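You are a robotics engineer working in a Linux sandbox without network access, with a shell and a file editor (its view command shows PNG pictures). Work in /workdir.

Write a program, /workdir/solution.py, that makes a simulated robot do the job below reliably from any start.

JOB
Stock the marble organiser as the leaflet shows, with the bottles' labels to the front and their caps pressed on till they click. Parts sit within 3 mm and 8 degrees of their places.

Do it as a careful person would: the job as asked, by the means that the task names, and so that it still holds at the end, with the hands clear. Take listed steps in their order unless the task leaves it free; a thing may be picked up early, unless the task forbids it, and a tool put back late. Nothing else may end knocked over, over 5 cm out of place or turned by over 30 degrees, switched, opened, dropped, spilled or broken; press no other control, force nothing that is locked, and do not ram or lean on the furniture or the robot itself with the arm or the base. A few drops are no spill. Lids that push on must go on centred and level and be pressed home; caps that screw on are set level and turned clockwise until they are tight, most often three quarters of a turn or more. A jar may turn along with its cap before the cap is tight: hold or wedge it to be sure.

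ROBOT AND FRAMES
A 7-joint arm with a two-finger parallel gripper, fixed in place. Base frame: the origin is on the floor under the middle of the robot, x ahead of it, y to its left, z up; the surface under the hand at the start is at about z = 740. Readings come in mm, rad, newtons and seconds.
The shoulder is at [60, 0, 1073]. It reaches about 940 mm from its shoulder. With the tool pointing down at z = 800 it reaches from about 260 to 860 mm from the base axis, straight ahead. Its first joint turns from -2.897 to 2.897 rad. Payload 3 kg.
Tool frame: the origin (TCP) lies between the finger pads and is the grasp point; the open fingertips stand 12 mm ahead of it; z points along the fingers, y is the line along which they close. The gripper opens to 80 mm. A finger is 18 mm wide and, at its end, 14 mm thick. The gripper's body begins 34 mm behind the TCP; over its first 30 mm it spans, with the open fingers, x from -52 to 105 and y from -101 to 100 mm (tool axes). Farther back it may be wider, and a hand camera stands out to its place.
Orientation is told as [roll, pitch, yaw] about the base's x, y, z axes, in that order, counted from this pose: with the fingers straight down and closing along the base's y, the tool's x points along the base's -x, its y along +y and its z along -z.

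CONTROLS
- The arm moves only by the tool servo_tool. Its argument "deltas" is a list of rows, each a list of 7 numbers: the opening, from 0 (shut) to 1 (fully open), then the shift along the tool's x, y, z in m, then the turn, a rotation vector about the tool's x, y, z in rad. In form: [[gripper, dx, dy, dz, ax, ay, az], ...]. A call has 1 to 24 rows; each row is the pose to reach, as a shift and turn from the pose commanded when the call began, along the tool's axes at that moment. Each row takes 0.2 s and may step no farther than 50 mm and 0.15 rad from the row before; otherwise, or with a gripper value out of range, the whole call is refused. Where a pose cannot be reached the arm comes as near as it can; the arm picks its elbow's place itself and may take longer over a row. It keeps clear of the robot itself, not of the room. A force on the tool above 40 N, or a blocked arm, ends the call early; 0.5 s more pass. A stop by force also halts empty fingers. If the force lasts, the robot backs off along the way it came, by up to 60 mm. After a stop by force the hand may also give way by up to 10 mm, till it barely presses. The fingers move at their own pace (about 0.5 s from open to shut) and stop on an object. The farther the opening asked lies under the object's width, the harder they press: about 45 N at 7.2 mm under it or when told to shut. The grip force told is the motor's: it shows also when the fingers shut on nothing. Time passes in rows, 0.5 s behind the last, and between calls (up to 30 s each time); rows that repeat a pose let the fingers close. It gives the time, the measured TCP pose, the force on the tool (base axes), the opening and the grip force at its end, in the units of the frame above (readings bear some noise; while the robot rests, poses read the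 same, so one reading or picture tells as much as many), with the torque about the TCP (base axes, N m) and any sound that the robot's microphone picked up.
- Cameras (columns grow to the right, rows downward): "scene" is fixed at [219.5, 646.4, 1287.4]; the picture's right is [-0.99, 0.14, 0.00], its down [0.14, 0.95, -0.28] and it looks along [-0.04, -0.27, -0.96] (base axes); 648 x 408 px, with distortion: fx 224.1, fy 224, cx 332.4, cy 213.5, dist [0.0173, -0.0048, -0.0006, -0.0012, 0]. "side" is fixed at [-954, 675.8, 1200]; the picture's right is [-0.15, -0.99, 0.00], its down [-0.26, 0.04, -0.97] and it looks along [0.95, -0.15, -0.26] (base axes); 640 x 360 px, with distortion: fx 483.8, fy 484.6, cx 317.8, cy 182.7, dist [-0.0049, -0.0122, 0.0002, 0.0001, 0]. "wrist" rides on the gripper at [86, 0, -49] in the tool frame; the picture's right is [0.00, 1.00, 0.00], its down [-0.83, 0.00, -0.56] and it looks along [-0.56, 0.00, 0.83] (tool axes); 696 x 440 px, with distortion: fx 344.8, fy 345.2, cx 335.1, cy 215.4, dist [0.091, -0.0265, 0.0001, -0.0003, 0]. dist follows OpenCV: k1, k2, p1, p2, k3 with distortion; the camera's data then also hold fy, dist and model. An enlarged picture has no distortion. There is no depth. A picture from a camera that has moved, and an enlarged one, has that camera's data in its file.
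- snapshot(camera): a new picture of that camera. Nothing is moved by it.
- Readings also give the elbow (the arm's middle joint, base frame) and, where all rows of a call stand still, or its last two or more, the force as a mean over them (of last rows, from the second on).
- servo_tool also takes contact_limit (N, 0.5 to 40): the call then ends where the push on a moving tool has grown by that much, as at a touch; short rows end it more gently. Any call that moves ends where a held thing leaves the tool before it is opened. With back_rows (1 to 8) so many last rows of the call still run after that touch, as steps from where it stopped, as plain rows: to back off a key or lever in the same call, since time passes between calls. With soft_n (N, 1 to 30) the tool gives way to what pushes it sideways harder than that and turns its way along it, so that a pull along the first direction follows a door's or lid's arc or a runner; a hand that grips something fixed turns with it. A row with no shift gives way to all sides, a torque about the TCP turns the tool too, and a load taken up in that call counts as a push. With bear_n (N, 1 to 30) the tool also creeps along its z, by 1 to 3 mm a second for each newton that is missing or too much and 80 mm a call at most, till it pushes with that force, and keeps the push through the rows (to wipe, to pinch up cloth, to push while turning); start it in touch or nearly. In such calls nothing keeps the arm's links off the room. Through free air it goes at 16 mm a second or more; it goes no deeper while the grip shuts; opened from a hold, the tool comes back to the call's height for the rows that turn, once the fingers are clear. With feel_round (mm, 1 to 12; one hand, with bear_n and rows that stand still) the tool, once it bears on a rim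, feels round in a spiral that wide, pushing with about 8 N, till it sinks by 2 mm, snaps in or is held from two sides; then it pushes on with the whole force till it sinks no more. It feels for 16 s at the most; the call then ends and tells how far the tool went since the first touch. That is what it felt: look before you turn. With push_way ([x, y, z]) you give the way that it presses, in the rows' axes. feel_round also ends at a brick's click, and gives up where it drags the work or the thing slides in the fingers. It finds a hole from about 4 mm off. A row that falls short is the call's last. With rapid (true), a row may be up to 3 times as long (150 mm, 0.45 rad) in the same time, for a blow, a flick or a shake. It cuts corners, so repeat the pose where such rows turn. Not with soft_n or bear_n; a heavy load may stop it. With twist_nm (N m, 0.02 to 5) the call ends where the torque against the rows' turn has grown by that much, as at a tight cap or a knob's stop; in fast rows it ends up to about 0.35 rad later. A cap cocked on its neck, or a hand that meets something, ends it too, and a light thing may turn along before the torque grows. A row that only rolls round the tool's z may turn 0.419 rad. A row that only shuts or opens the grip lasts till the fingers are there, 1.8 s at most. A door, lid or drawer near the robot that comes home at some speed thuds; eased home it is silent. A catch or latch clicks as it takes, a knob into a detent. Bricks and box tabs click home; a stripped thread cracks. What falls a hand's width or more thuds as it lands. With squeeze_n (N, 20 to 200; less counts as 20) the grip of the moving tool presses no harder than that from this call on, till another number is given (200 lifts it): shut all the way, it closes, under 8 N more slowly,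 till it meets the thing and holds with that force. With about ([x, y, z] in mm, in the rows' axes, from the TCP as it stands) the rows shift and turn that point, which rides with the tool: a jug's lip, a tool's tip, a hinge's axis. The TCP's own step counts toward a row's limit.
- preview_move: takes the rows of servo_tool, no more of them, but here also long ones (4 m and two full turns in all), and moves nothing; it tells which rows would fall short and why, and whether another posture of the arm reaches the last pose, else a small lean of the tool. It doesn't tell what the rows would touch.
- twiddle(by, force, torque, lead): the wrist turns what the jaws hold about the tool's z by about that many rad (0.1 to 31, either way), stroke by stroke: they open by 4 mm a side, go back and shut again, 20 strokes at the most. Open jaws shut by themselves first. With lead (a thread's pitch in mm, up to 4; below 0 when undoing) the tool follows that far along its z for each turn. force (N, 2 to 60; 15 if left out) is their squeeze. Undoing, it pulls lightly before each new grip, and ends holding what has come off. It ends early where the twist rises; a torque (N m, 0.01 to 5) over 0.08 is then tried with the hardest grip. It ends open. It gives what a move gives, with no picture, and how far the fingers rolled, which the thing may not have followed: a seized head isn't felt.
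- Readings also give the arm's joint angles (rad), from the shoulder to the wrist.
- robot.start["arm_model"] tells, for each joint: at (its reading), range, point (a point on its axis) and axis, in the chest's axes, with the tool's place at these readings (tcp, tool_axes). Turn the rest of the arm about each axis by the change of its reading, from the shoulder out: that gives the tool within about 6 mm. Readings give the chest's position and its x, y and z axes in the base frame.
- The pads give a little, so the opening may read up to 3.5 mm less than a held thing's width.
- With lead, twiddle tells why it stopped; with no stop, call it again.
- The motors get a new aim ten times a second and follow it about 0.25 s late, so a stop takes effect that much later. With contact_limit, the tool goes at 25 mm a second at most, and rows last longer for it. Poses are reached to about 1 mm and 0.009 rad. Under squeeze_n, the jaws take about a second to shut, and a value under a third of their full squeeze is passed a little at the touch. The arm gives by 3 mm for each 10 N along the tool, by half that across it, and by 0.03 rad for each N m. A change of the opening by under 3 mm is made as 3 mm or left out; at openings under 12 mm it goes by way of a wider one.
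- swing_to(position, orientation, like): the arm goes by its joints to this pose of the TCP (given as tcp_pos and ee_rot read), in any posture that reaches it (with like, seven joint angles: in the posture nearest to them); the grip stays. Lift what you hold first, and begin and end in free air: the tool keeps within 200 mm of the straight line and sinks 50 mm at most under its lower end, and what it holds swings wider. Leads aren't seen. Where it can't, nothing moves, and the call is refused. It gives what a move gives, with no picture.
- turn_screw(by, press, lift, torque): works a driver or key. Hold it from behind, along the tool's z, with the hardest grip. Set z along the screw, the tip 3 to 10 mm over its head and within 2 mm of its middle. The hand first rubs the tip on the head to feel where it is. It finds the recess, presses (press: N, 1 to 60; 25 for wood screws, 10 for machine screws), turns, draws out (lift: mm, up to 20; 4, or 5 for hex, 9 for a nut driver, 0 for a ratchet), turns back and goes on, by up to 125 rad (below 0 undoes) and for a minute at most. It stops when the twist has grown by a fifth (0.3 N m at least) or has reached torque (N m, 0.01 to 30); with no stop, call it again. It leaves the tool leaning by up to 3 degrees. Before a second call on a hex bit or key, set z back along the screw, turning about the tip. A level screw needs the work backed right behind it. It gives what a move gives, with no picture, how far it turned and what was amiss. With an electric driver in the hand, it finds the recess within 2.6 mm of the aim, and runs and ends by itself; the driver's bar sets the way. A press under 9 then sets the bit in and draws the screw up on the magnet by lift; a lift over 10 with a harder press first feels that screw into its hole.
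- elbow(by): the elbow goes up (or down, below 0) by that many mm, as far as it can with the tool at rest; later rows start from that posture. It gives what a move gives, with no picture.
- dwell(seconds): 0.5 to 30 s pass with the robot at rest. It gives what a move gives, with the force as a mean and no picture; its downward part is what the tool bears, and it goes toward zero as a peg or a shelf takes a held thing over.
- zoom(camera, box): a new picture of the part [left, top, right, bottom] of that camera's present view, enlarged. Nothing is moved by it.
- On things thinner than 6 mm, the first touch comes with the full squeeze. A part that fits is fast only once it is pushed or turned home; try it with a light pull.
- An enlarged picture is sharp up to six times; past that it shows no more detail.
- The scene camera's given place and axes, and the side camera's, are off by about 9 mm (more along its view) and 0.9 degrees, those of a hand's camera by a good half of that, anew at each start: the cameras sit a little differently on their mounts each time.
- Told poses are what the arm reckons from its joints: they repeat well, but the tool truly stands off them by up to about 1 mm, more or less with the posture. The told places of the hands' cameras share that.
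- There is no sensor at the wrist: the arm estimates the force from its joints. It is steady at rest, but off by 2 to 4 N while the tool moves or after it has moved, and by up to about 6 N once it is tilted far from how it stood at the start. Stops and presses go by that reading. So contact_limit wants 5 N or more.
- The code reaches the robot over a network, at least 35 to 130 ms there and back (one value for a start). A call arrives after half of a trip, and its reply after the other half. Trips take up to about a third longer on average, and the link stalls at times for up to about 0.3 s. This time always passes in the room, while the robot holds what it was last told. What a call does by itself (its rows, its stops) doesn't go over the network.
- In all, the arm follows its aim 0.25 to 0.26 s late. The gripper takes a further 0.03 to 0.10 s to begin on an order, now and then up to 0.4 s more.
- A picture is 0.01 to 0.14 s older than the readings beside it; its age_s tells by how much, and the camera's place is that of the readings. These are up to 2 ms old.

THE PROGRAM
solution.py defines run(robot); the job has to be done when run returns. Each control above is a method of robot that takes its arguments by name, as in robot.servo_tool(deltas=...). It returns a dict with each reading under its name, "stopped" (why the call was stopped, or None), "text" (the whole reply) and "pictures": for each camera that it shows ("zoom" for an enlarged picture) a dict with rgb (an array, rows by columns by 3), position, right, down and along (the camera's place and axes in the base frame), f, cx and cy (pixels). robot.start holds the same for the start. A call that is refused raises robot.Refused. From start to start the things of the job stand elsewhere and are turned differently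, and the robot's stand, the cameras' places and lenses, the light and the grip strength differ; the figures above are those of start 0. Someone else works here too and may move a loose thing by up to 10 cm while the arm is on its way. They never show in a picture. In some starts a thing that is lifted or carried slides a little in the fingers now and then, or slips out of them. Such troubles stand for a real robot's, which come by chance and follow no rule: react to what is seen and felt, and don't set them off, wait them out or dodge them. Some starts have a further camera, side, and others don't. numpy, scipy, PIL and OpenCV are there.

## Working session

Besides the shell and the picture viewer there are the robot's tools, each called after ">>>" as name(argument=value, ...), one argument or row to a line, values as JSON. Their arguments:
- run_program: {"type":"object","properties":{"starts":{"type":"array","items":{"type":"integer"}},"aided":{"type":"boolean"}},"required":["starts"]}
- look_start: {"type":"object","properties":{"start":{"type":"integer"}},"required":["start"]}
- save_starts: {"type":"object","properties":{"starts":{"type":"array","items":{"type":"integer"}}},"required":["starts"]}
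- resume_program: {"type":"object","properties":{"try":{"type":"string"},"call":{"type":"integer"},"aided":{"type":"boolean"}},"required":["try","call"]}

Start 0 reads:
time_s: 0.0
tcp_pos: [485.4, 75.0, 983.7]
ee_rot: [0.0, -0.002, 0.002]
ft_force: [0.0, 0.0, 0.0]
torque: [0.0, 0.0, 0.0]
finger_gap: 80.0
finger_force: 0.1
joint angles: [0.14, -0.222, 0.037, 2.564, 0.012, 0.798, 0.166]
elbow: [70.0, 4.0, 1399.0]
chest position: [-0.1, -0.0, 1072.9]
chest axes: [[1.0, 0.0, 0.0], [0.0, 1.0, 0.0], [0.0, 0.0, 1.0]]
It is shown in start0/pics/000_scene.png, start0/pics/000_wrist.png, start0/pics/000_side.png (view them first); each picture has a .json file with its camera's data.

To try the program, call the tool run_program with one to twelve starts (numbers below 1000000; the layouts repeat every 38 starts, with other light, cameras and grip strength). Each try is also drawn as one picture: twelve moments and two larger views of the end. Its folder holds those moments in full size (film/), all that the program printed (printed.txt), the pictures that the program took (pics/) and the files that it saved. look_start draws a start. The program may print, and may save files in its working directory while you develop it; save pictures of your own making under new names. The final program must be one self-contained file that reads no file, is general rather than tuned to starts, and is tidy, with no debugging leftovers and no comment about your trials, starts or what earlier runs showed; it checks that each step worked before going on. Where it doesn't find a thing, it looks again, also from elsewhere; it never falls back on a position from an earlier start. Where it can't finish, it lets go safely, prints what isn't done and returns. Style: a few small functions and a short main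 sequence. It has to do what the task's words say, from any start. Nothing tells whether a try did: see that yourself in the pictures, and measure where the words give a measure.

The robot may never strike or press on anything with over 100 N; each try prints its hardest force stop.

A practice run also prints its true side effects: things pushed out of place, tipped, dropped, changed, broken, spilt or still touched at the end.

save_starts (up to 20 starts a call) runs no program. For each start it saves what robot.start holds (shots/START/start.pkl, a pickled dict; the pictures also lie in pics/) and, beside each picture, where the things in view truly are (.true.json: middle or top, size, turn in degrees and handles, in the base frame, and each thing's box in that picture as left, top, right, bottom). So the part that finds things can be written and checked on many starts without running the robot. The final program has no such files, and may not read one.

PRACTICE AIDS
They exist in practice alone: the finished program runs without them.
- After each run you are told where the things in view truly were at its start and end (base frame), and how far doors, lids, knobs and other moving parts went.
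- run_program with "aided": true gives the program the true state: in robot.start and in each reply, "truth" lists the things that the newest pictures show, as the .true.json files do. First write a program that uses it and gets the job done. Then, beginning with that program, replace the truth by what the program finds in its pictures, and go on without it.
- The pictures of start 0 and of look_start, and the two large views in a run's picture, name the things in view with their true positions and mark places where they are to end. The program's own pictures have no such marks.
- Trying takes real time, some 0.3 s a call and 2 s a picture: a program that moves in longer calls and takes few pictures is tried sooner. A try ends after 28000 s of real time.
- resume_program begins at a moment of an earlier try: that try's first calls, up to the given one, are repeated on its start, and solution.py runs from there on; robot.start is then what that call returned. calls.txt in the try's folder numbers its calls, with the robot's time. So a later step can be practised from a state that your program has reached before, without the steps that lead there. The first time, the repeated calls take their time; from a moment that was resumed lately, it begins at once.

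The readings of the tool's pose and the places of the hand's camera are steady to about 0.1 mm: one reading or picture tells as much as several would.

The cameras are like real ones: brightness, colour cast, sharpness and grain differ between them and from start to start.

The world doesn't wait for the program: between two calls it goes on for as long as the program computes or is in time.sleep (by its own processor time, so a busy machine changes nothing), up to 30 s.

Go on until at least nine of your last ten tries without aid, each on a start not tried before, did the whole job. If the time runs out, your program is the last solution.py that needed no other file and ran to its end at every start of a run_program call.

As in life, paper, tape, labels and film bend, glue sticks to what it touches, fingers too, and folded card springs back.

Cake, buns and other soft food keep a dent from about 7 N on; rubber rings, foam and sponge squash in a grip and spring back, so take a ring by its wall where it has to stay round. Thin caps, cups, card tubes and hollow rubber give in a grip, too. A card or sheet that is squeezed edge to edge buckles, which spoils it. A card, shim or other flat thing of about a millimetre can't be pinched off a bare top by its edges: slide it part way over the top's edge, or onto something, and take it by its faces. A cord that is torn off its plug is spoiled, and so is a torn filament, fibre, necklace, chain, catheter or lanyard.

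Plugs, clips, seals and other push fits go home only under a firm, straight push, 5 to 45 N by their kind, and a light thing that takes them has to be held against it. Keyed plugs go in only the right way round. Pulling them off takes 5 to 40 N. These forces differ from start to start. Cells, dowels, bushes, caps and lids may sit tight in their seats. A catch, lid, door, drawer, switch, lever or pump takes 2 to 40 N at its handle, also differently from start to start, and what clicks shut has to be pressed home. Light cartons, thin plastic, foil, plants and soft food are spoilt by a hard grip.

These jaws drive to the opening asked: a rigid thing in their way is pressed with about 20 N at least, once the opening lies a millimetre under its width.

```bash
cd /workdir; ls -laR . | head -50; cat start0/pics/*.json; nproc; free -g; python3 -c "import cv2, scipy, numpy; print(cv2.__version__, scipy.__version__, numpy.__version__)"; pip list 2>/dev/null
```

```text
.:
total 16
drwxr-xr-x  4 agent agent 4096 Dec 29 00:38 .
drwxr-xr-x 22 root  root  4096 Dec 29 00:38 ..
drwxr-xr-x  2 agent agent 4096 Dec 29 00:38 pics
drwxr-xr-x  3 agent agent 4096 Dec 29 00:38 start0

./pics:
total 8
drwxr-xr-x 2 agent agent 4096 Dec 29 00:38 .
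drwxr-xr-x 4 agent agent 4096 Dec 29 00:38 ..

./start0:
total 12
drwxr-xr-x 3 agent agent 4096 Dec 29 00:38 .
drwxr-xr-x 4 agent agent 4096 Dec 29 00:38 ..
drwxr-xr-x 2 agent agent 4096 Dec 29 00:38 pics

./start0/pics:
total 1136
drwxr-xr-x 2 agent agent   4096 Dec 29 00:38 .
drwxr-xr-x 3 agent agent   4096 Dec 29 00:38 ..
-rw-r--r-- 1 agent agent    274 Jan  1  1970 000_scene.json
-rw-r--r-- 1 agent agent 397362 Jan  1  1970 000_scene.png
-rw-r--r-- 1 agent agent    277 Jan  1  1970 000_side.json
-rw-r--r-- 1 agent agent 302372 Jan  1  1970 000_side.png
-rw-r--r-- 1 agent agent    272 Jan  1  1970 000_wrist.json
-rw-r--r-- 1 agent agent 437058 Jan  1  1970 000_wrist.png
{"position": [219.5, 646.4, 1287.4], "right": [-0.99, 0.1407, 0.0], "down": [0.1352, 0.9511, -0.2776], "along": [-0.0391, -0.2749, -0.9607], "f": 224.1, "cx": 332.4, "cy": 213.5, "fy": 224.0, "dist": [0.0173, -0.0048, -0.0006, -0.0012, 0], "model": "radial", "age_s": 0.053}{"position": [-954.0, 675.8, 1200.0], "right": [-0.1524, -0.9883, 0.0], "down": [-0.2578, 0.0398, -0.9654], "along": [0.9541, -0.1471, -0.2609], "f": 483.8, "cx": 317.8, "cy": 182.7, "fy": 484.6, "dist": [-0.0049, -0.0122, 0.0002, 0.0001, 0], "model": "radial", "age_s": 0.051}{"position": [401.2, 75.0, 1032.2], "right": [-0.0002, 1.0, -0.0006], "down": [0.8258, 0.0005, 0.5639], "along": [0.5639, -0.0004, -0.8258], "f": 344.8, "cx": 335.1, "cy": 215.4, "fy": 345.2, "dist": [0.091, -0.0265, 0.0001, -0.0003, 0], "model": "radial", "age_s": 0.034}2
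               total        used        free      shared  buff/cache   available
Mem:               3           0           3           0           0           3
Swap:              0           0           0
4.12.0 1.16.1 2.3.5
```

View /workdir/start0/pics/000_scene.png

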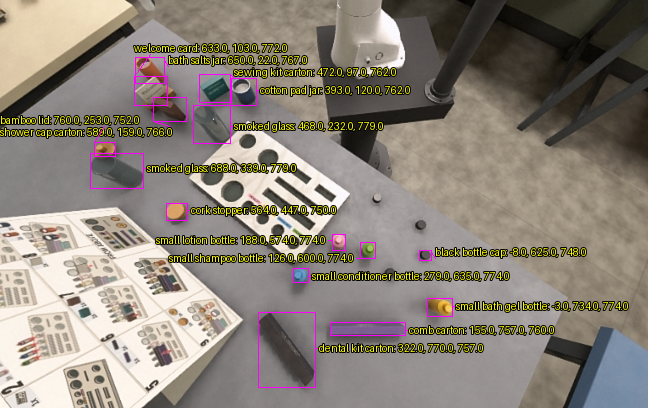

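View /workdir/start0/pics/000_wrist.png

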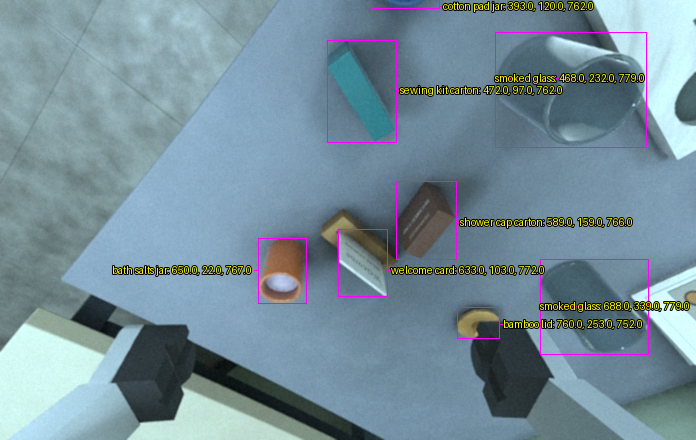

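View /workdir/start0/pics/000_side.png

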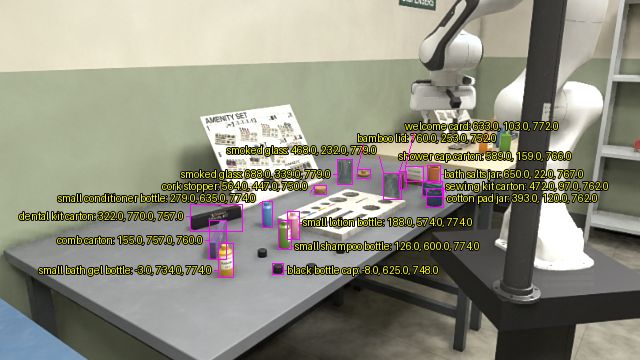

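>>> save_starts(
  starts=[0,1,2,3,4,5,6,7,8,9,10,11,12,13,14,15,16,17,18,19],
)

```text
shots/0: start.pkl, pics/000_scene.true.json, pics/000_wrist.true.json, pics/000_side.true.json
shots/1: start.pkl, pics/000_scene.true.json, pics/000_wrist.true.json, pics/000_side.true.json
shots/2: start.pkl, pics/000_scene.true.json, pics/000_wrist.true.json, pics/000_side.true.json
shots/3: start.pkl, pics/000_scene.true.json, pics/000_wrist.true.json, pics/000_side.true.json
shots/4: start.pkl, pics/000_scene.true.json, pics/000_wrist.true.json, pics/000_side.true.json
shots/5: start.pkl, pics/000_scene.true.json, pics/000_wrist.true.json, pics/000_side.true.json
shots/6: start.pkl, pics/000_scene.true.json, pics/000_wrist.true.json, pics/000_side.true.json
shots/7: start.pkl, pics/000_scene.true.json, pics/000_wrist.true.json, pics/000_side.true.json
shots/8: start.pkl, pics/000_scene.true.json, pics/000_wrist.true.json, pics/000_side.true.json
shots/9: start.pkl, pics/000_scene.true.json, pics/000_wrist.true.json, pics/000_side.true.json
shots/10: start.pkl, pics/000_scene.true.json, pics/000_wrist.true.json, pics/000_side.true.json
shots/11: start.pkl, pics/000_scene.true.json, pics/000_wrist.true.json, pics/000_side.true.json
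shots/12: start.pkl, pics/000_scene.true.json, pics/000_wrist.true.json, pics/000_side.true.json
shots/13: start.pkl, pics/000_scene.true.json, pics/000_wrist.true.json, pics/000_side.true.json
shots/14: start.pkl, pics/000_scene.true.json, pics/000_wrist.true.json, pics/000_side.true.json
shots/15: start.pkl, pics/000_scene.true.json, pics/000_wrist.true.json, pics/000_side.true.json
shots/16: start.pkl, pics/000_scene.true.json, pics/000_wrist.true.json, pics/000_side.true.json
shots/17: start.pkl, pics/000_scene.true.json, pics/000_wrist.true.json, pics/000_side.true.json
shots/18: start.pkl, pics/000_scene.true.json, pics/000_wrist.true.json, pics/000_side.true.json
shots/19: start.pkl, pics/000_scene.true.json, pics/000_wrist.true.json, pics/000_side.true.json
```

```bash
cd /workdir; ls -R shots/0; cat shots/0/pics/000_scene.true.json; echo; python3 -c "
import pickle
s=pickle.load(open('shots/0/start.pkl','rb'))
for k,v in s.items():
    if k=='pictures':
        for c,p in v.items():
            print(c,{kk:(vv.shape if kk=='rgb' else vv) for kk,vv in p.items()})
    else: print(k,repr(v))
"
```

```text
shots/0:
pics
start.pkl

shots/0/pics:
000_scene.json
000_scene.png
000_scene.true.json
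000_side.json
000_side.png
000_side.true.json
000_wrist.json
000_wrist.png
000_wrist.true.json
{"time_s": 0.0, "things": [{"name": "small shampoo bottle", "centre": [126.0, 600.0, 774.0], "size": [28.0, 28.0, 68.0], "yaw": 4.0, "tilt": 0, "foot_top_z": [740.0, 808.0], "box": [360, 242, 375, 258]}, {"name": "small conditioner bottle", "centre": [279.0, 635.0, 774.0], "size": [28.0, 28.0, 68.0], "yaw": 46.0, "tilt": 0, "foot_top_z": [740.0, 808.0], "box": [293, 268, 308, 282]}, {"name": "small bath gel bottle", "centre": [-3.0, 734.0, 774.0], "size": [28.0, 28.0, 68.0], "yaw": -69.0, "tilt": 0, "foot_top_z": [740.0, 808.0], "box": [427, 298, 452, 316]}, {"name": "small lotion bottle", "centre": [188.0, 574.0, 774.0], "size": [28.0, 28.0, 68.0], "yaw": 47.0, "tilt": 0, "foot_top_z": [740.0, 808.0], "box": [332, 234, 345, 250]}, {"name": "dental kit carton", "centre": [322.0, 770.0, 757.0], "size": [150.0, 20.0, 34.0], "yaw": 124.0, "tilt": 0, "foot_top_z": [740.0, 774.0], "box": [258, 312, 315, 387]}, {"name": "comb carton", "centre": [155.0, 757.0, 760.0], "size": [150.0, 14.0, 40.0], "yaw": 173.0, "tilt": 0, "foot_top_z": [740.0, 780.0], "box": [330, 322, 405, 335]}, {"name": "shower cap carton", "centre": [589.0, 159.0, 766.0], "size": [52.0, 18.0, 52.0], "yaw": 153.0, "tilt": 0, "foot_top_z": [740.0, 792.0], "box": [153, 97, 186, 121]}, {"name": "sewing kit carton", "centre": [472.0, 97.0, 762.0], "size": [64.0, 18.0, 44.0], "yaw": -146.0, "tilt": 0, "foot_top_z": [740.0, 784.0], "box": [199, 74, 230, 102]}, {"name": "smoked glass", "centre": [688.0, 339.0, 779.0], "size": [54.0, 54.0, 78.0], "yaw": 2.0, "tilt": 0, "foot_top_z": [740.0, 818.0], "box": [90, 153, 143, 188]}, {"name": "smoked glass", "centre": [468.0, 232.0, 779.0], "size": [54.0, 54.0, 78.0], "yaw": 44.0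, "tilt": 0, "foot_top_z": [740.0, 818.0], "box": [193, 105, 230, 143]}, {"name": "cotton pad jar", "centre": [393.0, 120.0, 762.0], "size": [50.0, 50.0, 44.0], "yaw": 134.0, "tilt": 0, "foot_top_z": [740.0, 784.0], "box": [231, 78, 256, 105]}, {"name": "bamboo lid", "centre": [760.0, 253.0, 752.0], "size": [50.0, 50.0, 25.0], "yaw": -92.0, "tilt": 0, "foot_top_z": [740.0, 765.0], "box": [94, 142, 115, 156]}, {"name": "bath salts jar", "centre": [650.0, 22.0, 767.0], "size": [42.0, 42.0, 54.0], "yaw": 122.0, "tilt": 0, "foot_top_z": [740.0, 794.0], "box": [135, 57, 164, 83]}, {"name": "cork stopper", "centre": [564.0, 447.0, 750.0], "size": [41.0, 41.0, 21.0], "yaw": -139.0, "tilt": 0, "foot_top_z": [740.0, 761.0], "box": [166, 203, 187, 220]}, {"name": "welcome card", "centre": [633.0, 103.0, 772.0], "size": [64.0, 3.0, 56.0], "yaw": 45.0, "tilt": 0, "foot_top_z": [744.0, 800.0], "box": [134, 76, 167, 105]}, {"name": "black bottle cap", "centre": [-8.0, 625.0, 748.0], "size": [22.0, 22.0, 16.0], "yaw": -57.0, "tilt": 0, "foot_top_z": [740.0, 756.0], "box": [419, 250, 431, 260]}]}
stopped None
text 'time_s: 0.0\ntcp_pos: [485.4, 75.0, 983.7]\nee_rot: [0.0, -0.002, 0.002]\nft_force: [0.0, 0.0, 0.0]\ntorque: [0.0, 0.0, 0.0]\nfinger_gap: 80.0\nfinger_force: 0.1\njoint angles: [0.14, -0.222, 0.037, 2.564, 0.012, 0.798, 0.166]\nelbow: [70.0, 4.0, 1399.0]\nchest position: [-0.1, -0.0, 1072.9]\nchest axes: [[1.0, 0.0, 0.0], [0.0, 1.0, 0.0], [0.0, 0.0, 1.0]]'
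time_s 0.0
tcp_pos [485.4, 75.0, 983.7]
ee_rot [0.0, -0.002, 0.002]
ft_force [0.0, 0.0, 0.0]
torque [0.0, 0.0, 0.0]
finger_gap 80.0
finger_force 0.1
joint angles [0.14, -0.222, 0.037, 2.564, 0.012, 0.798, 0.166]
elbow [70.0, 4.0, 1399.0]
chest position [-0.1, -0.0, 1072.9]
chest axes [[1.0, 0.0, 0.0], [0.0, 1.0, 0.0], [0.0, 0.0, 1.0]]
scene {'position': array([ 219.5,  646.4, 1287.4]), 'right': array([-0.99  ,  0.1407,  0.    ]), 'down': array([ 0.1352,  0.9511, -0.2776]), 'along': array([-0.0391, -0.2749, -0.9607]), 'f': 224.1, 'cx': 332.4, 'cy': 213.5, 'fy': 224.0, 'dist': array([ 0.0173, -0.0048, -0.0006, -0.0012,  0.    ]), 'model': 'radial', 'age_s': 0.053, 'rgb': (408, 648, 3)}
wrist {'position': array([ 401.2,   75. , 1032.2]), 'right': array([-2.e-04,  1.e+00, -6.e-04]), 'down': array([8.258e-01, 5.000e-04, 5.639e-01]), 'along': array([ 5.639e-01, -4.000e-04, -8.258e-01]), 'f': 344.8, 'cx': 335.1, 'cy': 215.4, 'fy': 345.2, 'dist': array([ 0.091 , -0.0265,  0.0001, -0.0003,  0.    ]), 'model': 'radial', 'age_s': 0.034, 'rgb': (440, 696, 3)}
side {'position': array([-954. ,  675.8, 1200. ]), 'right': array([-0.1524, -0.9883,  0.    ]), 'down': array([-0.2578,  0.0398, -0.9654]), 'along': array([ 0.9541, -0.1471, -0.2609]), 'f': 483.8, 'cx': 317.8, 'cy': 182.7, 'fy': 484.6, 'dist': array([-0.0049, -0.0122,  0.0002,  0.0001,  0.    ]), 'model': 'radial', 'age_s': 0.051, 'rgb': (360, 640, 3)}
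arm_model {'at': [0.1391, -0.22235, 0.03595, 2.56459, 0.01134, 0.79796, 0.16528], 'range': [[-2.86234, 2.86234], [-1.72788, 1.72788], [-2.86234, 2.86234], [0.10472, 3.03687], [-2.86234, 2.86234], [-0.57596, 3.12414], [-3.64774, 2.07694]], 'point': [[60.0, 0.0, 0.0], [60.0, 0.0, 0.0], [-9.0, -9.7, 308.2], [70.2, 4.4, 326.4], [398.3, 60.4, 117.8], [398.3, 60.4, 117.8], [485.2, 75.0, 10.9]], 'axis': [[0.0, 0.0, 1.0], [-0.1387, 0.9903, 0.0], [-0.2183, -0.0306, 0.9754], [-0.1732, 0.9849, -0.0079], [0.7069, 0.1187, -0.6973], [-0.1654, 0.9862, 0.0002], [0.0011, 0.0004, -1.0]], 'slides': [False, False, False, False, False, False, False], 'tcp': [485.3, 75.1, -89.1], 'tool_axes': [[-1.0, -0.001, -0.0011], [-0.001, 1.0, 0.0004], [0.0011, 0.0004, -1.0]]}
```

>>> save_starts(
  starts=[20,21,22,23,24,25,26,27,28,29,30,31,32,33,34,35,36,37],
)

```text
shots/20: start.pkl, pics/000_scene.true.json, pics/000_wrist.true.json, pics/000_side.true.json
shots/21: start.pkl, pics/000_scene.true.json, pics/000_wrist.true.json, pics/000_side.true.json
shots/22: start.pkl, pics/000_scene.true.json, pics/000_wrist.true.json, pics/000_side.true.json
shots/23: start.pkl, pics/000_scene.true.json, pics/000_wrist.true.json, pics/000_side.true.json
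shots/24: start.pkl, pics/000_scene.true.json, pics/000_wrist.true.json, pics/000_side.true.json
shots/25: start.pkl, pics/000_scene.true.json, pics/000_wrist.true.json, pics/000_side.true.json
shots/26: start.pkl, pics/000_scene.true.json, pics/000_wrist.true.json, pics/000_side.true.json
shots/27: start.pkl, pics/000_scene.true.json, pics/000_wrist.true.json, pics/000_side.true.json
shots/28: start.pkl, pics/000_scene.true.json, pics/000_wrist.true.json, pics/000_side.true.json
shots/29: start.pkl, pics/000_scene.true.json, pics/000_wrist.true.json, pics/000_side.true.json
shots/30: start.pkl, pics/000_scene.true.json, pics/000_wrist.true.json, pics/000_side.true.json
shots/31: start.pkl, pics/000_scene.true.json, pics/000_wrist.true.json, pics/000_side.true.json
shots/32: start.pkl, pics/000_scene.true.json, pics/000_wrist.true.json, pics/000_side.true.json
shots/33: start.pkl, pics/000_scene.true.json, pics/000_wrist.true.json, pics/000_side.true.json
shots/34: start.pkl, pics/000_scene.true.json, pics/000_wrist.true.json, pics/000_side.true.json
shots/35: start.pkl, pics/000_scene.true.json, pics/000_wrist.true.json, pics/000_side.true.json
shots/36: start.pkl, pics/000_scene.true.json, pics/000_wrist.true.json, pics/000_side.true.json
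shots/37: start.pkl, pics/000_scene.true.json, pics/000_wrist.true.json, pics/000_side.true.json
```

```bash
cd /workdir; mkdir -p v; cat > mont.py <<'E'
import pickle,cv2,numpy as np,sys
def load(i): return pickle.load(open(f'shots/{i}/start.pkl','rb'))
if __name__=='__main__':
  for g in range(0,38,6):
    ims=[]
    for i in range(g,g+6):
        if i<38:
            im=load(i)['pictures']['scene']['rgb'][:,:,::-1].copy()
            im=cv2.resize(im,(648,408))
            cv2.putText(im,str(i),(5,25),0,0.9,(0,0,255),2)
        else: im=np.zeros((408,648,3),np.uint8)
        ims.append(im)
    cv2.imwrite(f'v/scene{g}.png',np.vstack([np.hstack(ims[k:k+2]) for k in (0,2,4)]))
E
python3 mont.py; python3 -c "
from mont import *
for i in range(38):
    s=load(i);p=s['pictures']
    print(i,s['tcp_pos'],s['ee_rot'],s['chest position'],list(p),p['scene']['position'],p['scene']['along'],p['scene']['f'],p['scene']['rgb'].shape,p['wrist']['f'],p['wrist']['rgb'].shape)
"
```

```text
0 [485.4, 75.0, 983.7] [0.0, -0.002, 0.002] [-0.1, -0.0, 1072.9] ['scene', 'wrist', 'side'] [ 219.5  646.4 1287.4] [-0.0391 -0.2749 -0.9607] 224.1 (408, 648, 3) 344.8 (440, 696, 3)
1 [336.2, 349.2, 1080.8] [0.0, 0.002, 0.0] [0.0, -0.1, 1073.0] ['scene', 'wrist', 'side'] [ 397.1  645.7 1448.5] [-0.2264 -0.336  -0.9143] 303.2 (408, 648, 3) 344.8 (440, 696, 3)
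2 [328.1, -357.5, 1070.4] [0.0, 0.0, 0.0] [-0.1, 0.1, 1073.0] ['scene', 'wrist', 'side'] [ 406.5  493.2 1451. ] [ 0.5083 -0.5309 -0.678 ] 224.1 (408, 648, 3) 344.8 (440, 696, 3)
3 [430.9, 327.5, 1030.7] [0.0, 0.0, 0.002] [-0.2, -0.1, 1073.0] ['scene', 'wrist', 'side'] [ 226.3 -491.6 1452.5] [ 0.4947  0.6618 -0.5633] 259.9 (408, 648, 3) 344.8 (440, 696, 3)
4 [2.0, 540.8, 1005.6] [0.0, 0.0, 0.002] [-0.2, 0.0, 1073.0] ['scene', 'wrist', 'side'] [ 223.9  501.4 1447.6] [ 0.3085  0.1066 -0.9452] 224.1 (408, 648, 3) 344.8 (440, 696, 3)
5 [479.9, 187.2, 987.9] [0.0, 0.0, 0.0] [0.0, 0.1, 1072.9] ['scene', 'wrist', 'side'] [  57.6  503.5 1290. ] [ 0.5922  0.2774 -0.7566] 224.1 (408, 648, 3) 344.8 (440, 696, 3)
6 [519.5, 130.1, 992.1] [0.0, 0.0, 0.0] [0.2, 0.0, 1073.0] ['scene', 'wrist', 'side'] [ 397.3  496.6 1447.6] [-0.2172 -0.2601 -0.9408] 264.5 (408, 648, 3) 344.8 (440, 696, 3)
7 [408.3, -238.2, 999.6] [-0.002, 0.002, -0.001] [0.1, -0.2, 1073.1] ['scene', 'wrist', 'side'] [  55.4 -649.8 1288.1] [ 0.4171  0.0106 -0.9088] 230.6 (408, 648, 3) 344.8 (440, 696, 3)
8 [457.0, 194.2, 1007.4] [0.0, 0.0, -0.002] [0.0, 0.1, 1073.0] ['scene', 'wrist', 'side'] [ 398.3  496.9 1287.4] [-0.1336 -0.2409 -0.9613] 236.7 (408, 648, 3) 344.8 (440, 696, 3)
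9 [452.0, -215.0, 991.6] [0.002, 0.002, -0.002] [0.0, 0.1, 1073.1] ['scene', 'wrist', 'side'] [  51.2 -498.4 1447. ] [ 0.0989  0.1258 -0.9871] 224.1 (408, 648, 3) 344.8 (440, 696, 3)
10 [413.8, -188.5, 1023.7] [0.0, 0.0, 0.0] [-0.0, -0.0, 1073.1] ['scene', 'wrist', 'side'] [ 399.   639.3 1292.8] [-0.0756 -0.8394 -0.5382] 291.7 (408, 648, 3) 344.8 (440, 696, 3)
11 [376.6, -0.4, 1071.2] [0.0, 0.0, 0.002] [-0.0, -0.1, 1072.9] ['scene', 'wrist', 'side'] [  59.2  648.7 1450.9] [ 0.7192 -0.104  -0.6869] 253.5 (408, 648, 3) 344.8 (440, 696, 3)
12 [-1.6, 423.7, 1058.7] [0.0, 0.0, 0.0] [-0.0, -0.1, 1073.1] ['scene', 'wrist', 'side'] [ 218.6  495.4 1447.8] [-0.1097 -0.3577 -0.9274] 224.1 (408, 648, 3) 344.8 (440, 696, 3)
13 [262.6, 354.4, 1005.3] [0.0, 0.0, 0.0] [-0.1, -0.0, 1073.2] ['scene', 'wrist', 'side'] [ 215.6  641.1 1442.2] [-0.2203 -0.4448 -0.8681] 256.3 (408, 648, 3) 344.8 (440, 696, 3)
14 [207.0, -400.8, 1040.9] [0.0, 0.0, -0.002] [-0.1, -0.2, 1072.8] ['scene', 'wrist', 'side'] [ 397.2 -646.  1287.8] [-0.2166  0.3107 -0.9255] 224.1 (408, 648, 3) 344.8 (440, 696, 3)
15 [427.4, 261.8, 1075.6] [0.0, 0.0, 0.0] [0.1, 0.0, 1073.1] ['scene', 'wrist', 'side'] [ 226.5 -494.8 1450.1] [ 0.513   0.4093 -0.7545] 279.2 (408, 648, 3) 344.8 (440, 696, 3)
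16 [515.7, 217.7, 992.8] [0.0, 0.0, 0.0] [0.1, -0.1, 1072.8] ['scene', 'wrist', 'side'] [  58.3  650.  1290. ] [ 0.6526 -0.0035 -0.7577] 274.7 (408, 648, 3) 344.8 (440, 696, 3)
17 [146.0, 344.9, 1037.9] [0.0, 0.0, 0.0] [-0.1, -0.2, 1073.0] ['scene', 'wrist', 'side'] [ 398.8  499.5 1447.5] [-0.0986 -0.0399 -0.9943] 243.1 (408, 648, 3) 344.8 (440, 696, 3)
18 [372.6, 310.9, 1051.8] [0.0, 0.0, 0.0] [0.1, -0.0, 1073.0] ['scene', 'wrist', 'side'] [  55.2  647.2 1288.4] [ 0.4082 -0.2161 -0.8869] 224.1 (408, 648, 3) 344.8 (440, 696, 3)
19 [437.6, 209.0, 1023.8] [0.0, 0.0, -0.002] [0.0, 0.0, 1073.1] ['scene', 'wrist', 'side'] [ 225.9 -495.4 1449.4] [ 0.4646  0.3571 -0.8104] 286.3 (408, 648, 3) 344.8 (440, 696, 3)
20 [210.2, 434.1, 1046.7] [0.0, 0.0, 0.0] [-0.0, 0.0, 1072.8] ['scene', 'wrist', 'side'] [ 396.8  497.1 1447.7] [-0.2496 -0.2307 -0.9405] 257.4 (408, 648, 3) 344.8 (440, 696, 3)
21 [160.3, 384.7, 1061.5] [-0.002, 0.0, 0.0] [0.1, -0.0, 1073.1] ['scene', 'wrist', 'side'] [ 221.3  498.3 1447.1] [ 0.1034 -0.132  -0.9858] 247.5 (408, 648, 3) 344.8 (440, 696, 3)
22 [398.8, 276.6, 991.1] [0.0, -0.002, 0.0] [-0.1, -0.1, 1073.0] ['scene', 'wrist', 'side'] [ 220.8 -489.6 1452.3] [ 0.0628  0.8139 -0.5776] 344.8 (408, 648, 3) 344.8 (440, 696, 3)
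23 [416.5, 248.8, 1016.6] [0.002, 0.0, -0.002] [-0.0, -0.0, 1073.1] ['scene', 'wrist', 'side'] [ 401.4  646.7 1447.4] [ 0.1137 -0.2554 -0.9601] 249.4 (408, 648, 3) 344.8 (440, 696, 3)
24 [394.6, 282.8, 1075.8] [0.0, -0.002, 0.002] [-0.2, -0.1, 1073.1] ['scene', 'wrist', 'side'] [ 220.7 -492.  1449.7] [ 0.0552  0.6266 -0.7774] 242.3 (408, 648, 3) 344.8 (440, 696, 3)
25 [438.3, 208.1, 1060.0] [0.0, 0.0, 0.0] [0.2, -0.0, 1072.9] ['scene', 'wrist', 'side'] [  57.3  649.6 1449.3] [ 0.5735 -0.0322 -0.8185] 224.1 (408, 648, 3) 344.8 (440, 696, 3)
26 [399.9, 64.6, 1024.7] [0.0, 0.0, 0.0] [-0.0, 0.0, 1072.9] ['scene', 'wrist', 'side'] [  53.8  495.5 1442. ] [ 0.1992 -0.2399 -0.9502] 224.1 (408, 648, 3) 344.8 (440, 696, 3)
27 [368.5, 288.9, 1072.0] [0.0, 0.0, 0.0] [0.0, -0.1, 1072.8] ['scene', 'wrist', 'side'] [ 221.5 -491.7 1450.1] [ 0.1153  0.6477 -0.7531] 289.7 (408, 648, 3) 344.8 (440, 696, 3)
28 [30.8, -416.6, 994.6] [0.0, 0.0, -0.002] [-0.0, -0.1, 1073.1] ['scene', 'wrist', 'side'] [ 215.4 -648.5 1287.9] [-0.3616  0.1226 -0.9242] 224.1 (408, 648, 3) 344.8 (440, 696, 3)
29 [523.0, 35.2, 1027.3] [0.0, 0.0, 0.002] [-0.2, -0.0, 1073.0] ['scene', 'wrist', 'side'] [ 223.9  500.6 1287.5] [ 0.2985  0.0433 -0.9534] 224.1 (408, 648, 3) 344.8 (440, 696, 3)
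30 [472.0, 269.2, 1046.7] [0.0, -0.002, 0.0] [0.1, -0.1, 1073.0] ['scene', 'wrist', 'side'] [ 223.3  648.2 1287.5] [ 0.2559 -0.1416 -0.9563] 224.1 (408, 648, 3) 344.8 (440, 696, 3)
31 [516.0, 181.5, 1052.9] [0.0, 0.0, 0.0] [-0.0, 0.0, 1073.0] ['scene', 'wrist', 'side'] [ 222.2 -492.6 1449.5] [ 0.1755  0.5851 -0.7917] 292.6 (408, 648, 3) 344.8 (440, 696, 3)
32 [460.7, -189.7, 1047.9] [0.0, 0.0, 0.0] [-0.1, -0.0, 1073.0] ['scene', 'wrist', 'side'] [  57.4 -495.6 1450.2] [ 0.5751  0.3453 -0.7416] 277.6 (408, 648, 3) 344.8 (440, 696, 3)
33 [145.4, 433.5, 1060.2] [0.0, 0.0, 0.0] [-0.1, -0.2, 1073.0] ['scene', 'wrist', 'side'] [ 221.2  645.2 1447.9] [ 0.0945 -0.3756 -0.922 ] 333.3 (408, 648, 3) 344.8 (440, 696, 3)
34 [378.3, 27.5, 1087.6] [0.0, 0.0, 0.002] [0.1, 0.1, 1073.0] ['scene', 'wrist', 'side'] [ 407.8 -498.5 1449.7] [ 0.6098  0.116  -0.784 ] 224.1 (408, 648, 3) 344.8 (440, 696, 3)
35 [434.0, -286.7, 1045.3] [0.0, 0.0, 0.0] [0.0, 0.2, 1073.0] ['scene', 'wrist', 'side'] [  59.2  642.4 1295.6] [ 0.7154 -0.5955 -0.3655] 334.8 (408, 648, 3) 344.8 (440, 696, 3)
36 [411.6, 122.2, 982.4] [0.0, 0.002, -0.002] [0.0, -0.1, 1073.0] ['scene', 'wrist', 'side'] [ 399.4  645.1 1447.9] [-0.051  -0.3766 -0.925 ] 292.5 (408, 648, 3) 344.8 (440, 696, 3)
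37 [372.6, 131.2, 1030.7] [0.002, 0.0, -0.002] [0.1, 0.1, 1073.0] ['scene', 'wrist', 'side'] [  59.1  648.4 1450.9] [ 0.7132 -0.1298 -0.6889] 224.1 (408, 648, 3) 344.8 (440, 696, 3)
```

View /workdir/v/scene0.png

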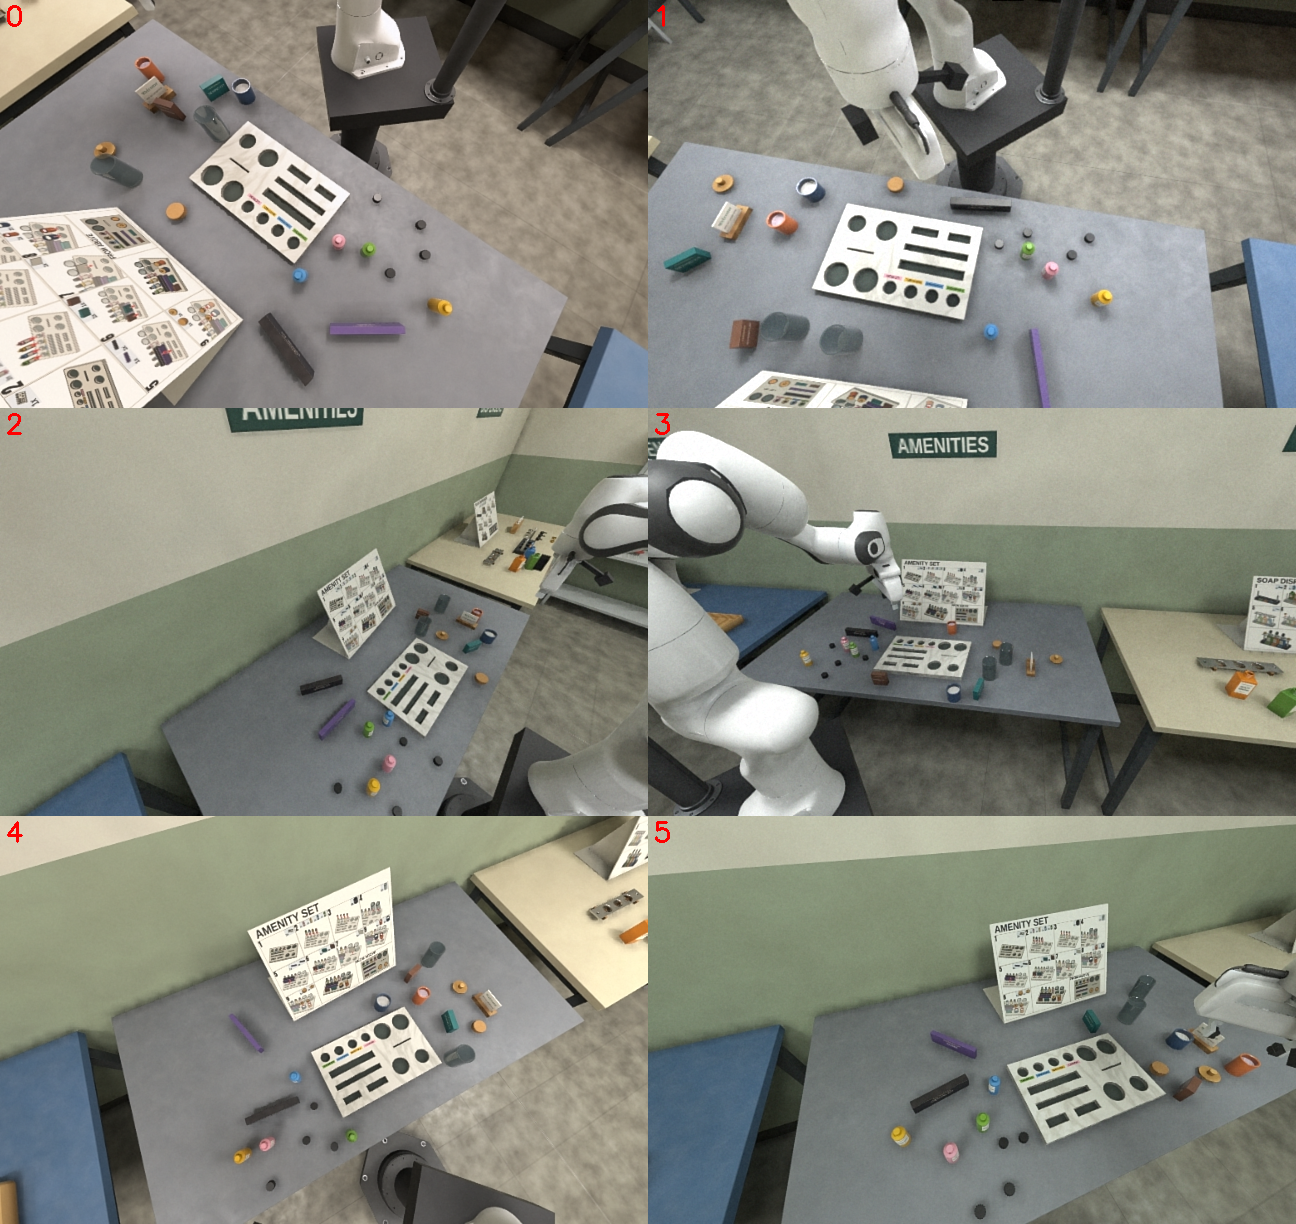

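View /workdir/v/scene6.png

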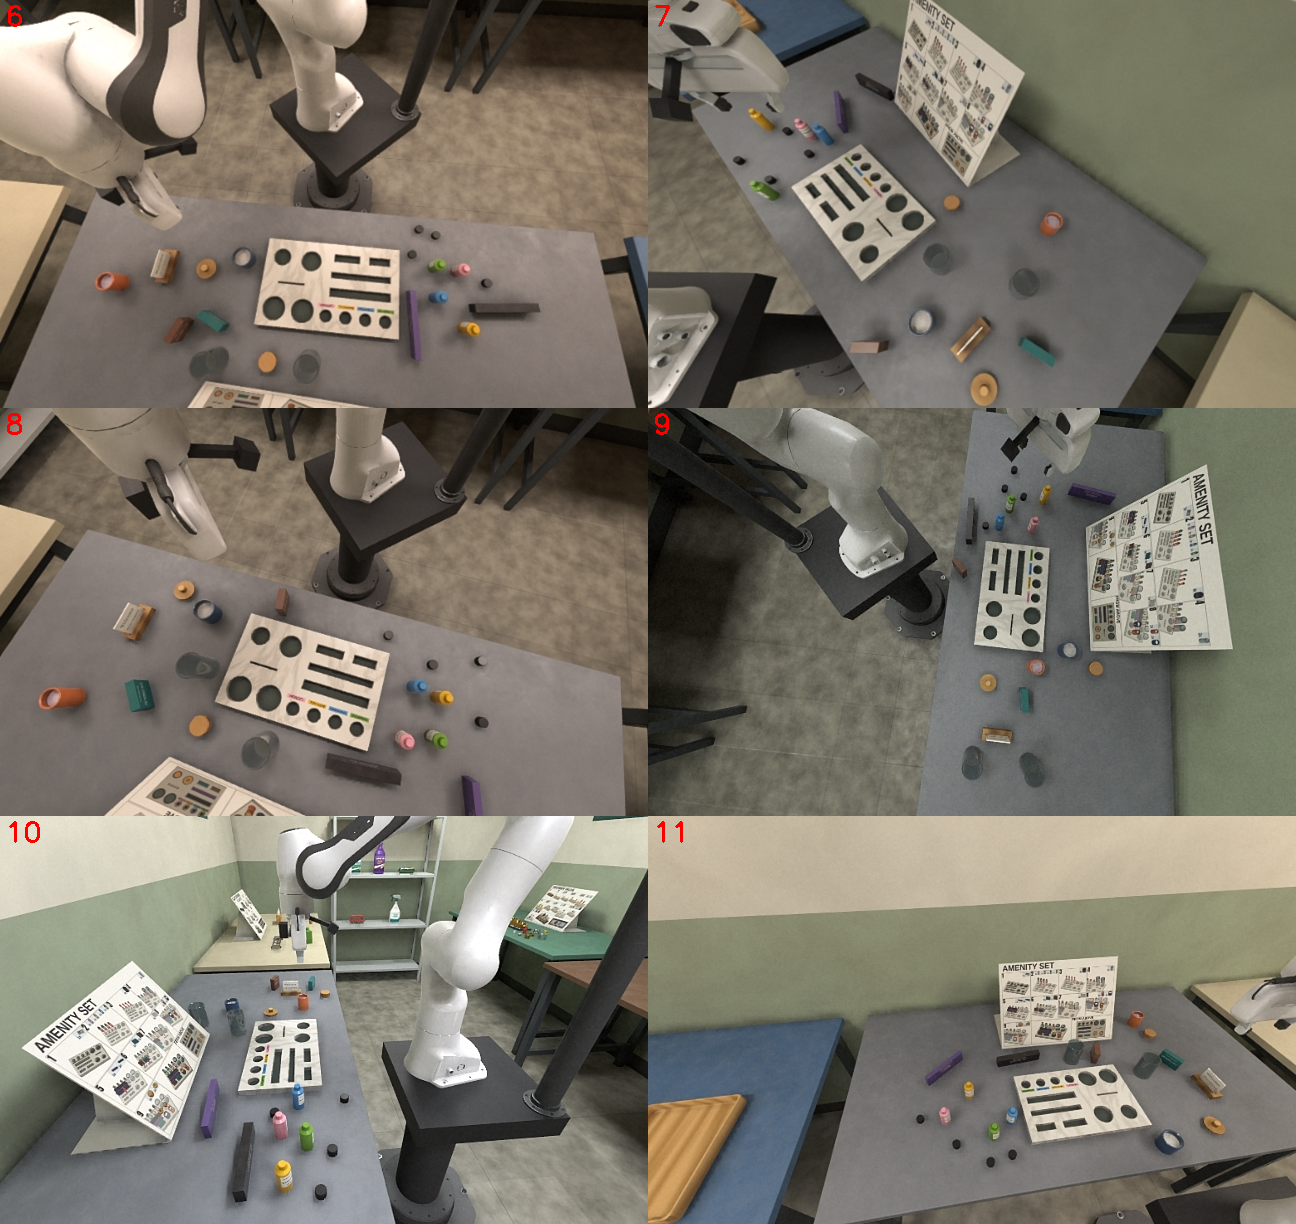

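```bash
cd /workdir; cat > solution.py <<'E'
import numpy as np, cv2
def run(robot):
    r=robot.zoom(camera='scene', box=[340,90,460,210])
    print(r['text'])
    print({k:(v if k!='rgb' else v.shape) for k,v in r['pictures']['zoom'].items()})
    print(r.keys())
    print(r.get('truth'))
    r=robot.zoom(camera='scene', box=[350,210,530,330])
    r=robot.snapshot(camera='wrist')
    print(r['text'])
    print(dir(robot))
E
```

```text
(no output)
```

>>> run_program(
  starts=[5],
  aided=true,
)

```text
start 5: the program ran to its end; ended at 0 s after 3 calls; force stops 0; side effects: none; picture: runs/003_start5/film.png
truly, at the start (base frame, mm): small shampoo bottle middle [226.0, 566.0, 774.0], turned -10.0 degrees; small conditioner bottle middle [322.0, 578.0, 774.0], turned -126.0 degrees; small bath gel bottle middle [124.0, 714.0, 774.0], turned -35.0 degrees; small lotion bottle middle [143.0, 600.0, 774.0], turned 11.0 degrees; dental kit carton middle [251.0, 694.0, 757.0], turned 146.0 degrees; comb carton middle [396.0, 740.0, 760.0], turned 89.0 degrees; shower cap carton middle [523.0, 134.0, 766.0], turned 155.0 degrees; sewing kit carton middle [667.0, 383.0, 762.0], turned -147.0 degrees; smoked glass middle [750.0, 276.0, 779.0], turned -31.0 degrees; smoked glass middle [890.0, 245.0, 779.0], turned -126.0 degrees; cotton pad jar middle [702.0, 134.0, 762.0], turned -46.0 degrees; bamboo lid middle [614.0, 63.0, 752.0], turned -62.0 degrees; bath salts jar middle [665.0, -6.0, 767.0], turned 75.0 degrees; cork stopper middle [570.0, 189.0, 750.0], turned -49.0 degrees; welcome card middle [739.0, 67.0, 772.0], turned 45.0 degrees; black bottle cap middle [83.0, 505.0, 748.0], turned -78.0 degrees
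truly, at the end (base frame, mm): small shampoo bottle middle [226.0, 566.0, 774.0], turned -10.0 degrees; small conditioner bottle middle [322.0, 578.0, 774.0], turned -126.0 degrees; small bath gel bottle middle [124.0, 714.0, 774.0], turned -35.0 degrees; small lotion bottle middle [143.0, 600.0, 774.0], turned 11.0 degrees; dental kit carton middle [251.0, 694.0, 757.0], turned 146.0 degrees; comb carton middle [396.0, 740.0, 760.0], turned 89.0 degrees; shower cap carton middle [523.0, 134.0, 766.0], turned 155.0 degrees; sewing kit carton middle [667.0, 383.0, 762.0], turned -147.0 degrees; smoked glass middle [750.0, 276.0, 779.0], turned -31.0 degrees; smoked glass middle [890.0, 245.0, 779.0], turned -126.0 degrees; cotton pad jar middle [702.0, 134.0, 762.0], turned -46.0 degrees; bamboo lid middle [614.0, 63.0, 752.0], turned -62.0 degrees; bath salts jar middle [665.0, -6.0, 767.0], turned 75.0 degrees; cork stopper middle [570.0, 189.0, 750.0], turned -49.0 degrees; welcome card middle [739.0, 67.0, 772.0], turned 45.0 degrees; black bottle cap middle [83.0, 505.0, 748.0], turned -78.0 degrees
 [740.0, 808.0]}, {'name': 'small bath gel bottle', 'centre': [124.0, 714.0, 774.0], 'size': [28.0, 28.0, 68.0], 'yaw': -35.0, 'tilt': 0, 'foot_top_z': [740.0, 808.0]}, {'name': 'small lotion bottle', 'centre': [143.0, 600.0, 774.0], 'size': [28.0, 28.0, 68.0], 'yaw': 11.0, 'tilt': 0, 'foot_top_z': [740.0, 808.0]}, {'name': 'dental kit carton', 'centre': [251.0, 694.0, 757.0], 'size': [150.0, 20.0, 34.0], 'yaw': 146.0, 'tilt': 0, 'foot_top_z': [740.0, 774.0]}, {'name': 'comb carton', 'centre': [396.0, 740.0, 760.0], 'size': [150.0, 14.0, 40.0], 'yaw': 89.0, 'tilt': 0, 'foot_top_z': [740.0, 780.0]}, {'name': 'shower cap carton', 'centre': [523.0, 134.0, 766.0], 'size':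 [52.0, 18.0, 52.0], 'yaw': 155.0, 'tilt': 0, 'foot_top_z': [740.0, 792.0]}, {'name': 'sewing kit carton', 'centre': [667.0, 383.0, 762.0], 'size': [64.0, 18.0, 44.0], 'yaw': -147.0, 'tilt': 0, 'foot_top_z': [740.0, 784.0]}, {'name': 'smoked glass', 'centre': [750.0, 276.0, 779.0], 'size': [54.0, 54.0, 78.0], 'yaw': -31.0, 'tilt': 0, 'foot_top_z': [740.0, 818.0]}, {'name': 'smoked glass', 'centre': [890.0, 245.0, 779.0], 'size': [54.0, 54.0, 78.0], 'yaw': -126.0, 'tilt': 0, 'foot_top_z': [740.0, 818.0]}, {'name': 'cotton pad jar', 'centre': [702.0, 134.0, 762.0], 'size': [50.0, 50.0, 44.0], 'yaw': -46.0, 'tilt': 0, 'foot_top_z': [740.0, 784.0]}, {'name': 'bamboo lid', 'centre': [614.0, 63.0, 752.0], 'size': [50.0, 50.0, 25.0], 'yaw': -62.0, 'tilt': 0, 'foot_top_z': [740.0, 765.0]}, {'name': 'bath salts jar', 'centre': [665.0, -6.0, 767.0], 'size': [42.0, 42.0, 54.0], 'yaw': 75.0, 'tilt': 0, 'foot_top_z': [740.0, 794.0]}, {'name': 'cork stopper', 'centre': [570.0, 189.0, 750.0], 'size': [41.0, 41.0, 21.0], 'yaw': -49.0, 'tilt': 0, 'foot_top_z': [740.0, 761.0]}, {'name': 'welcome card', 'centre': [739.0, 67.0, 772.0], 'size': [64.0, 3.0, 56.0], 'yaw': 45.0, 'tilt': 0, 'foot_top_z': [744.0, 800.0]}, {'name': 'black bottle cap', 'centre': [83.0, 505.0, 748.0], 'size': [22.0, 22.0, 16.0], 'yaw': -78.0, 'tilt': 0, 'foot_top_z': [740.0, 756.0]}]
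taken
['Refused', '__class__', '__delattr__', '__dict__', '__dir__', '__doc__', '__eq__', '__firstlineno__', '__format__', '__ge__', '__getattr__', '__getattribute__', '__getstate__', '__gt__', '__hash__', '__init__', '__init_subclass__', '__le__', '__lt__', '__module__', '__ne__', '__new__', '__reduce__', '__reduce_ex__', '__repr__', '__setattr__', '__sizeof__', '__static_attributes__', '__str__', '__subclasshook__', '__weakref__', '_answer', '_n', 'start']
```

```bash
cd /workdir; ls -R runs/003_start5; head -c 900 runs/003_start5/printed.txt; cat runs/003_start5/calls.txt; cat runs/003_start5/pics/001*.json | head -c 600
```

```text
runs/003_start5:
calls.txt
film
film.png
pics
printed.txt
solution.py

runs/003_start5/film:
00_0s.png
01_0s.png
02_0s.png
03_0s.png
04_0s.png
05_0s.png
06_0s.png
07_0s.png
08_0s.png
09_0s.png
10_0s.png
11_0s.png

runs/003_start5/pics:
000_scene.json
000_scene.png
000_side.json
000_side.png
000_wrist.json
000_wrist.png
001_zoom.json
001_zoom.png
002_zoom.json
002_zoom.png
003_wrist.json
003_wrist.png
3.44 times; it has an f, cx and cy of its own
{'position': array([  57.6,  503.5, 1290. ]), 'right': array([ 0.4242, -0.9056,  0.    ]), 'down': array([-0.6852, -0.3209, -0.6539]), 'along': array([ 0.5922,  0.2774, -0.7566]), 'f': 770.5, 'cx': 92.1, 'cy': 422.5, 'age_s': 0.095, 'rgb': (411, 648, 3)}
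dict_keys(['stopped', 'text', '3.44 times; it has an f, cx and cy of its own', 'truth', 'pictures'])
[{'name': 'small shampoo bottle', 'centre': [226.0, 566.0, 774.0], 'size': [28.0, 28.0, 68.0], 'yaw': -10.0, 'tilt': 0, 'foot_top_z': [740.0, 808.0]}, {'name': 'small conditioner bottle', 'centre': [322.0, 578.0, 774.0], 'size': [28.0, 28.0, 68.0], 'yaw': -126.0, 'tilt': 0, 'foot_top_z': [740.0, 808.0]}, {'name': 'small bath gel bottle', 'centre': [124.0, 714.0, 774.0], 'size': [28.0, 28.0, 68.0], 'yaw': -35.0, 'tilt': 0, 'foot_top_z': [740.0, 808.0]}, {'name': 'small lotion bottle', 'centre':1 0.1 s zoom
2 0.2 s zoom
3 0.3 s snapshot
{"position": [57.6, 503.5, 1290.0], "right": [0.4242, -0.9056, 0.0], "down": [-0.6852, -0.3209, -0.6539], "along": [0.5922, 0.2774, -0.7566], "f": 770.5, "cx": 92.1, "cy": 422.5, "age_s": 0.095}
```

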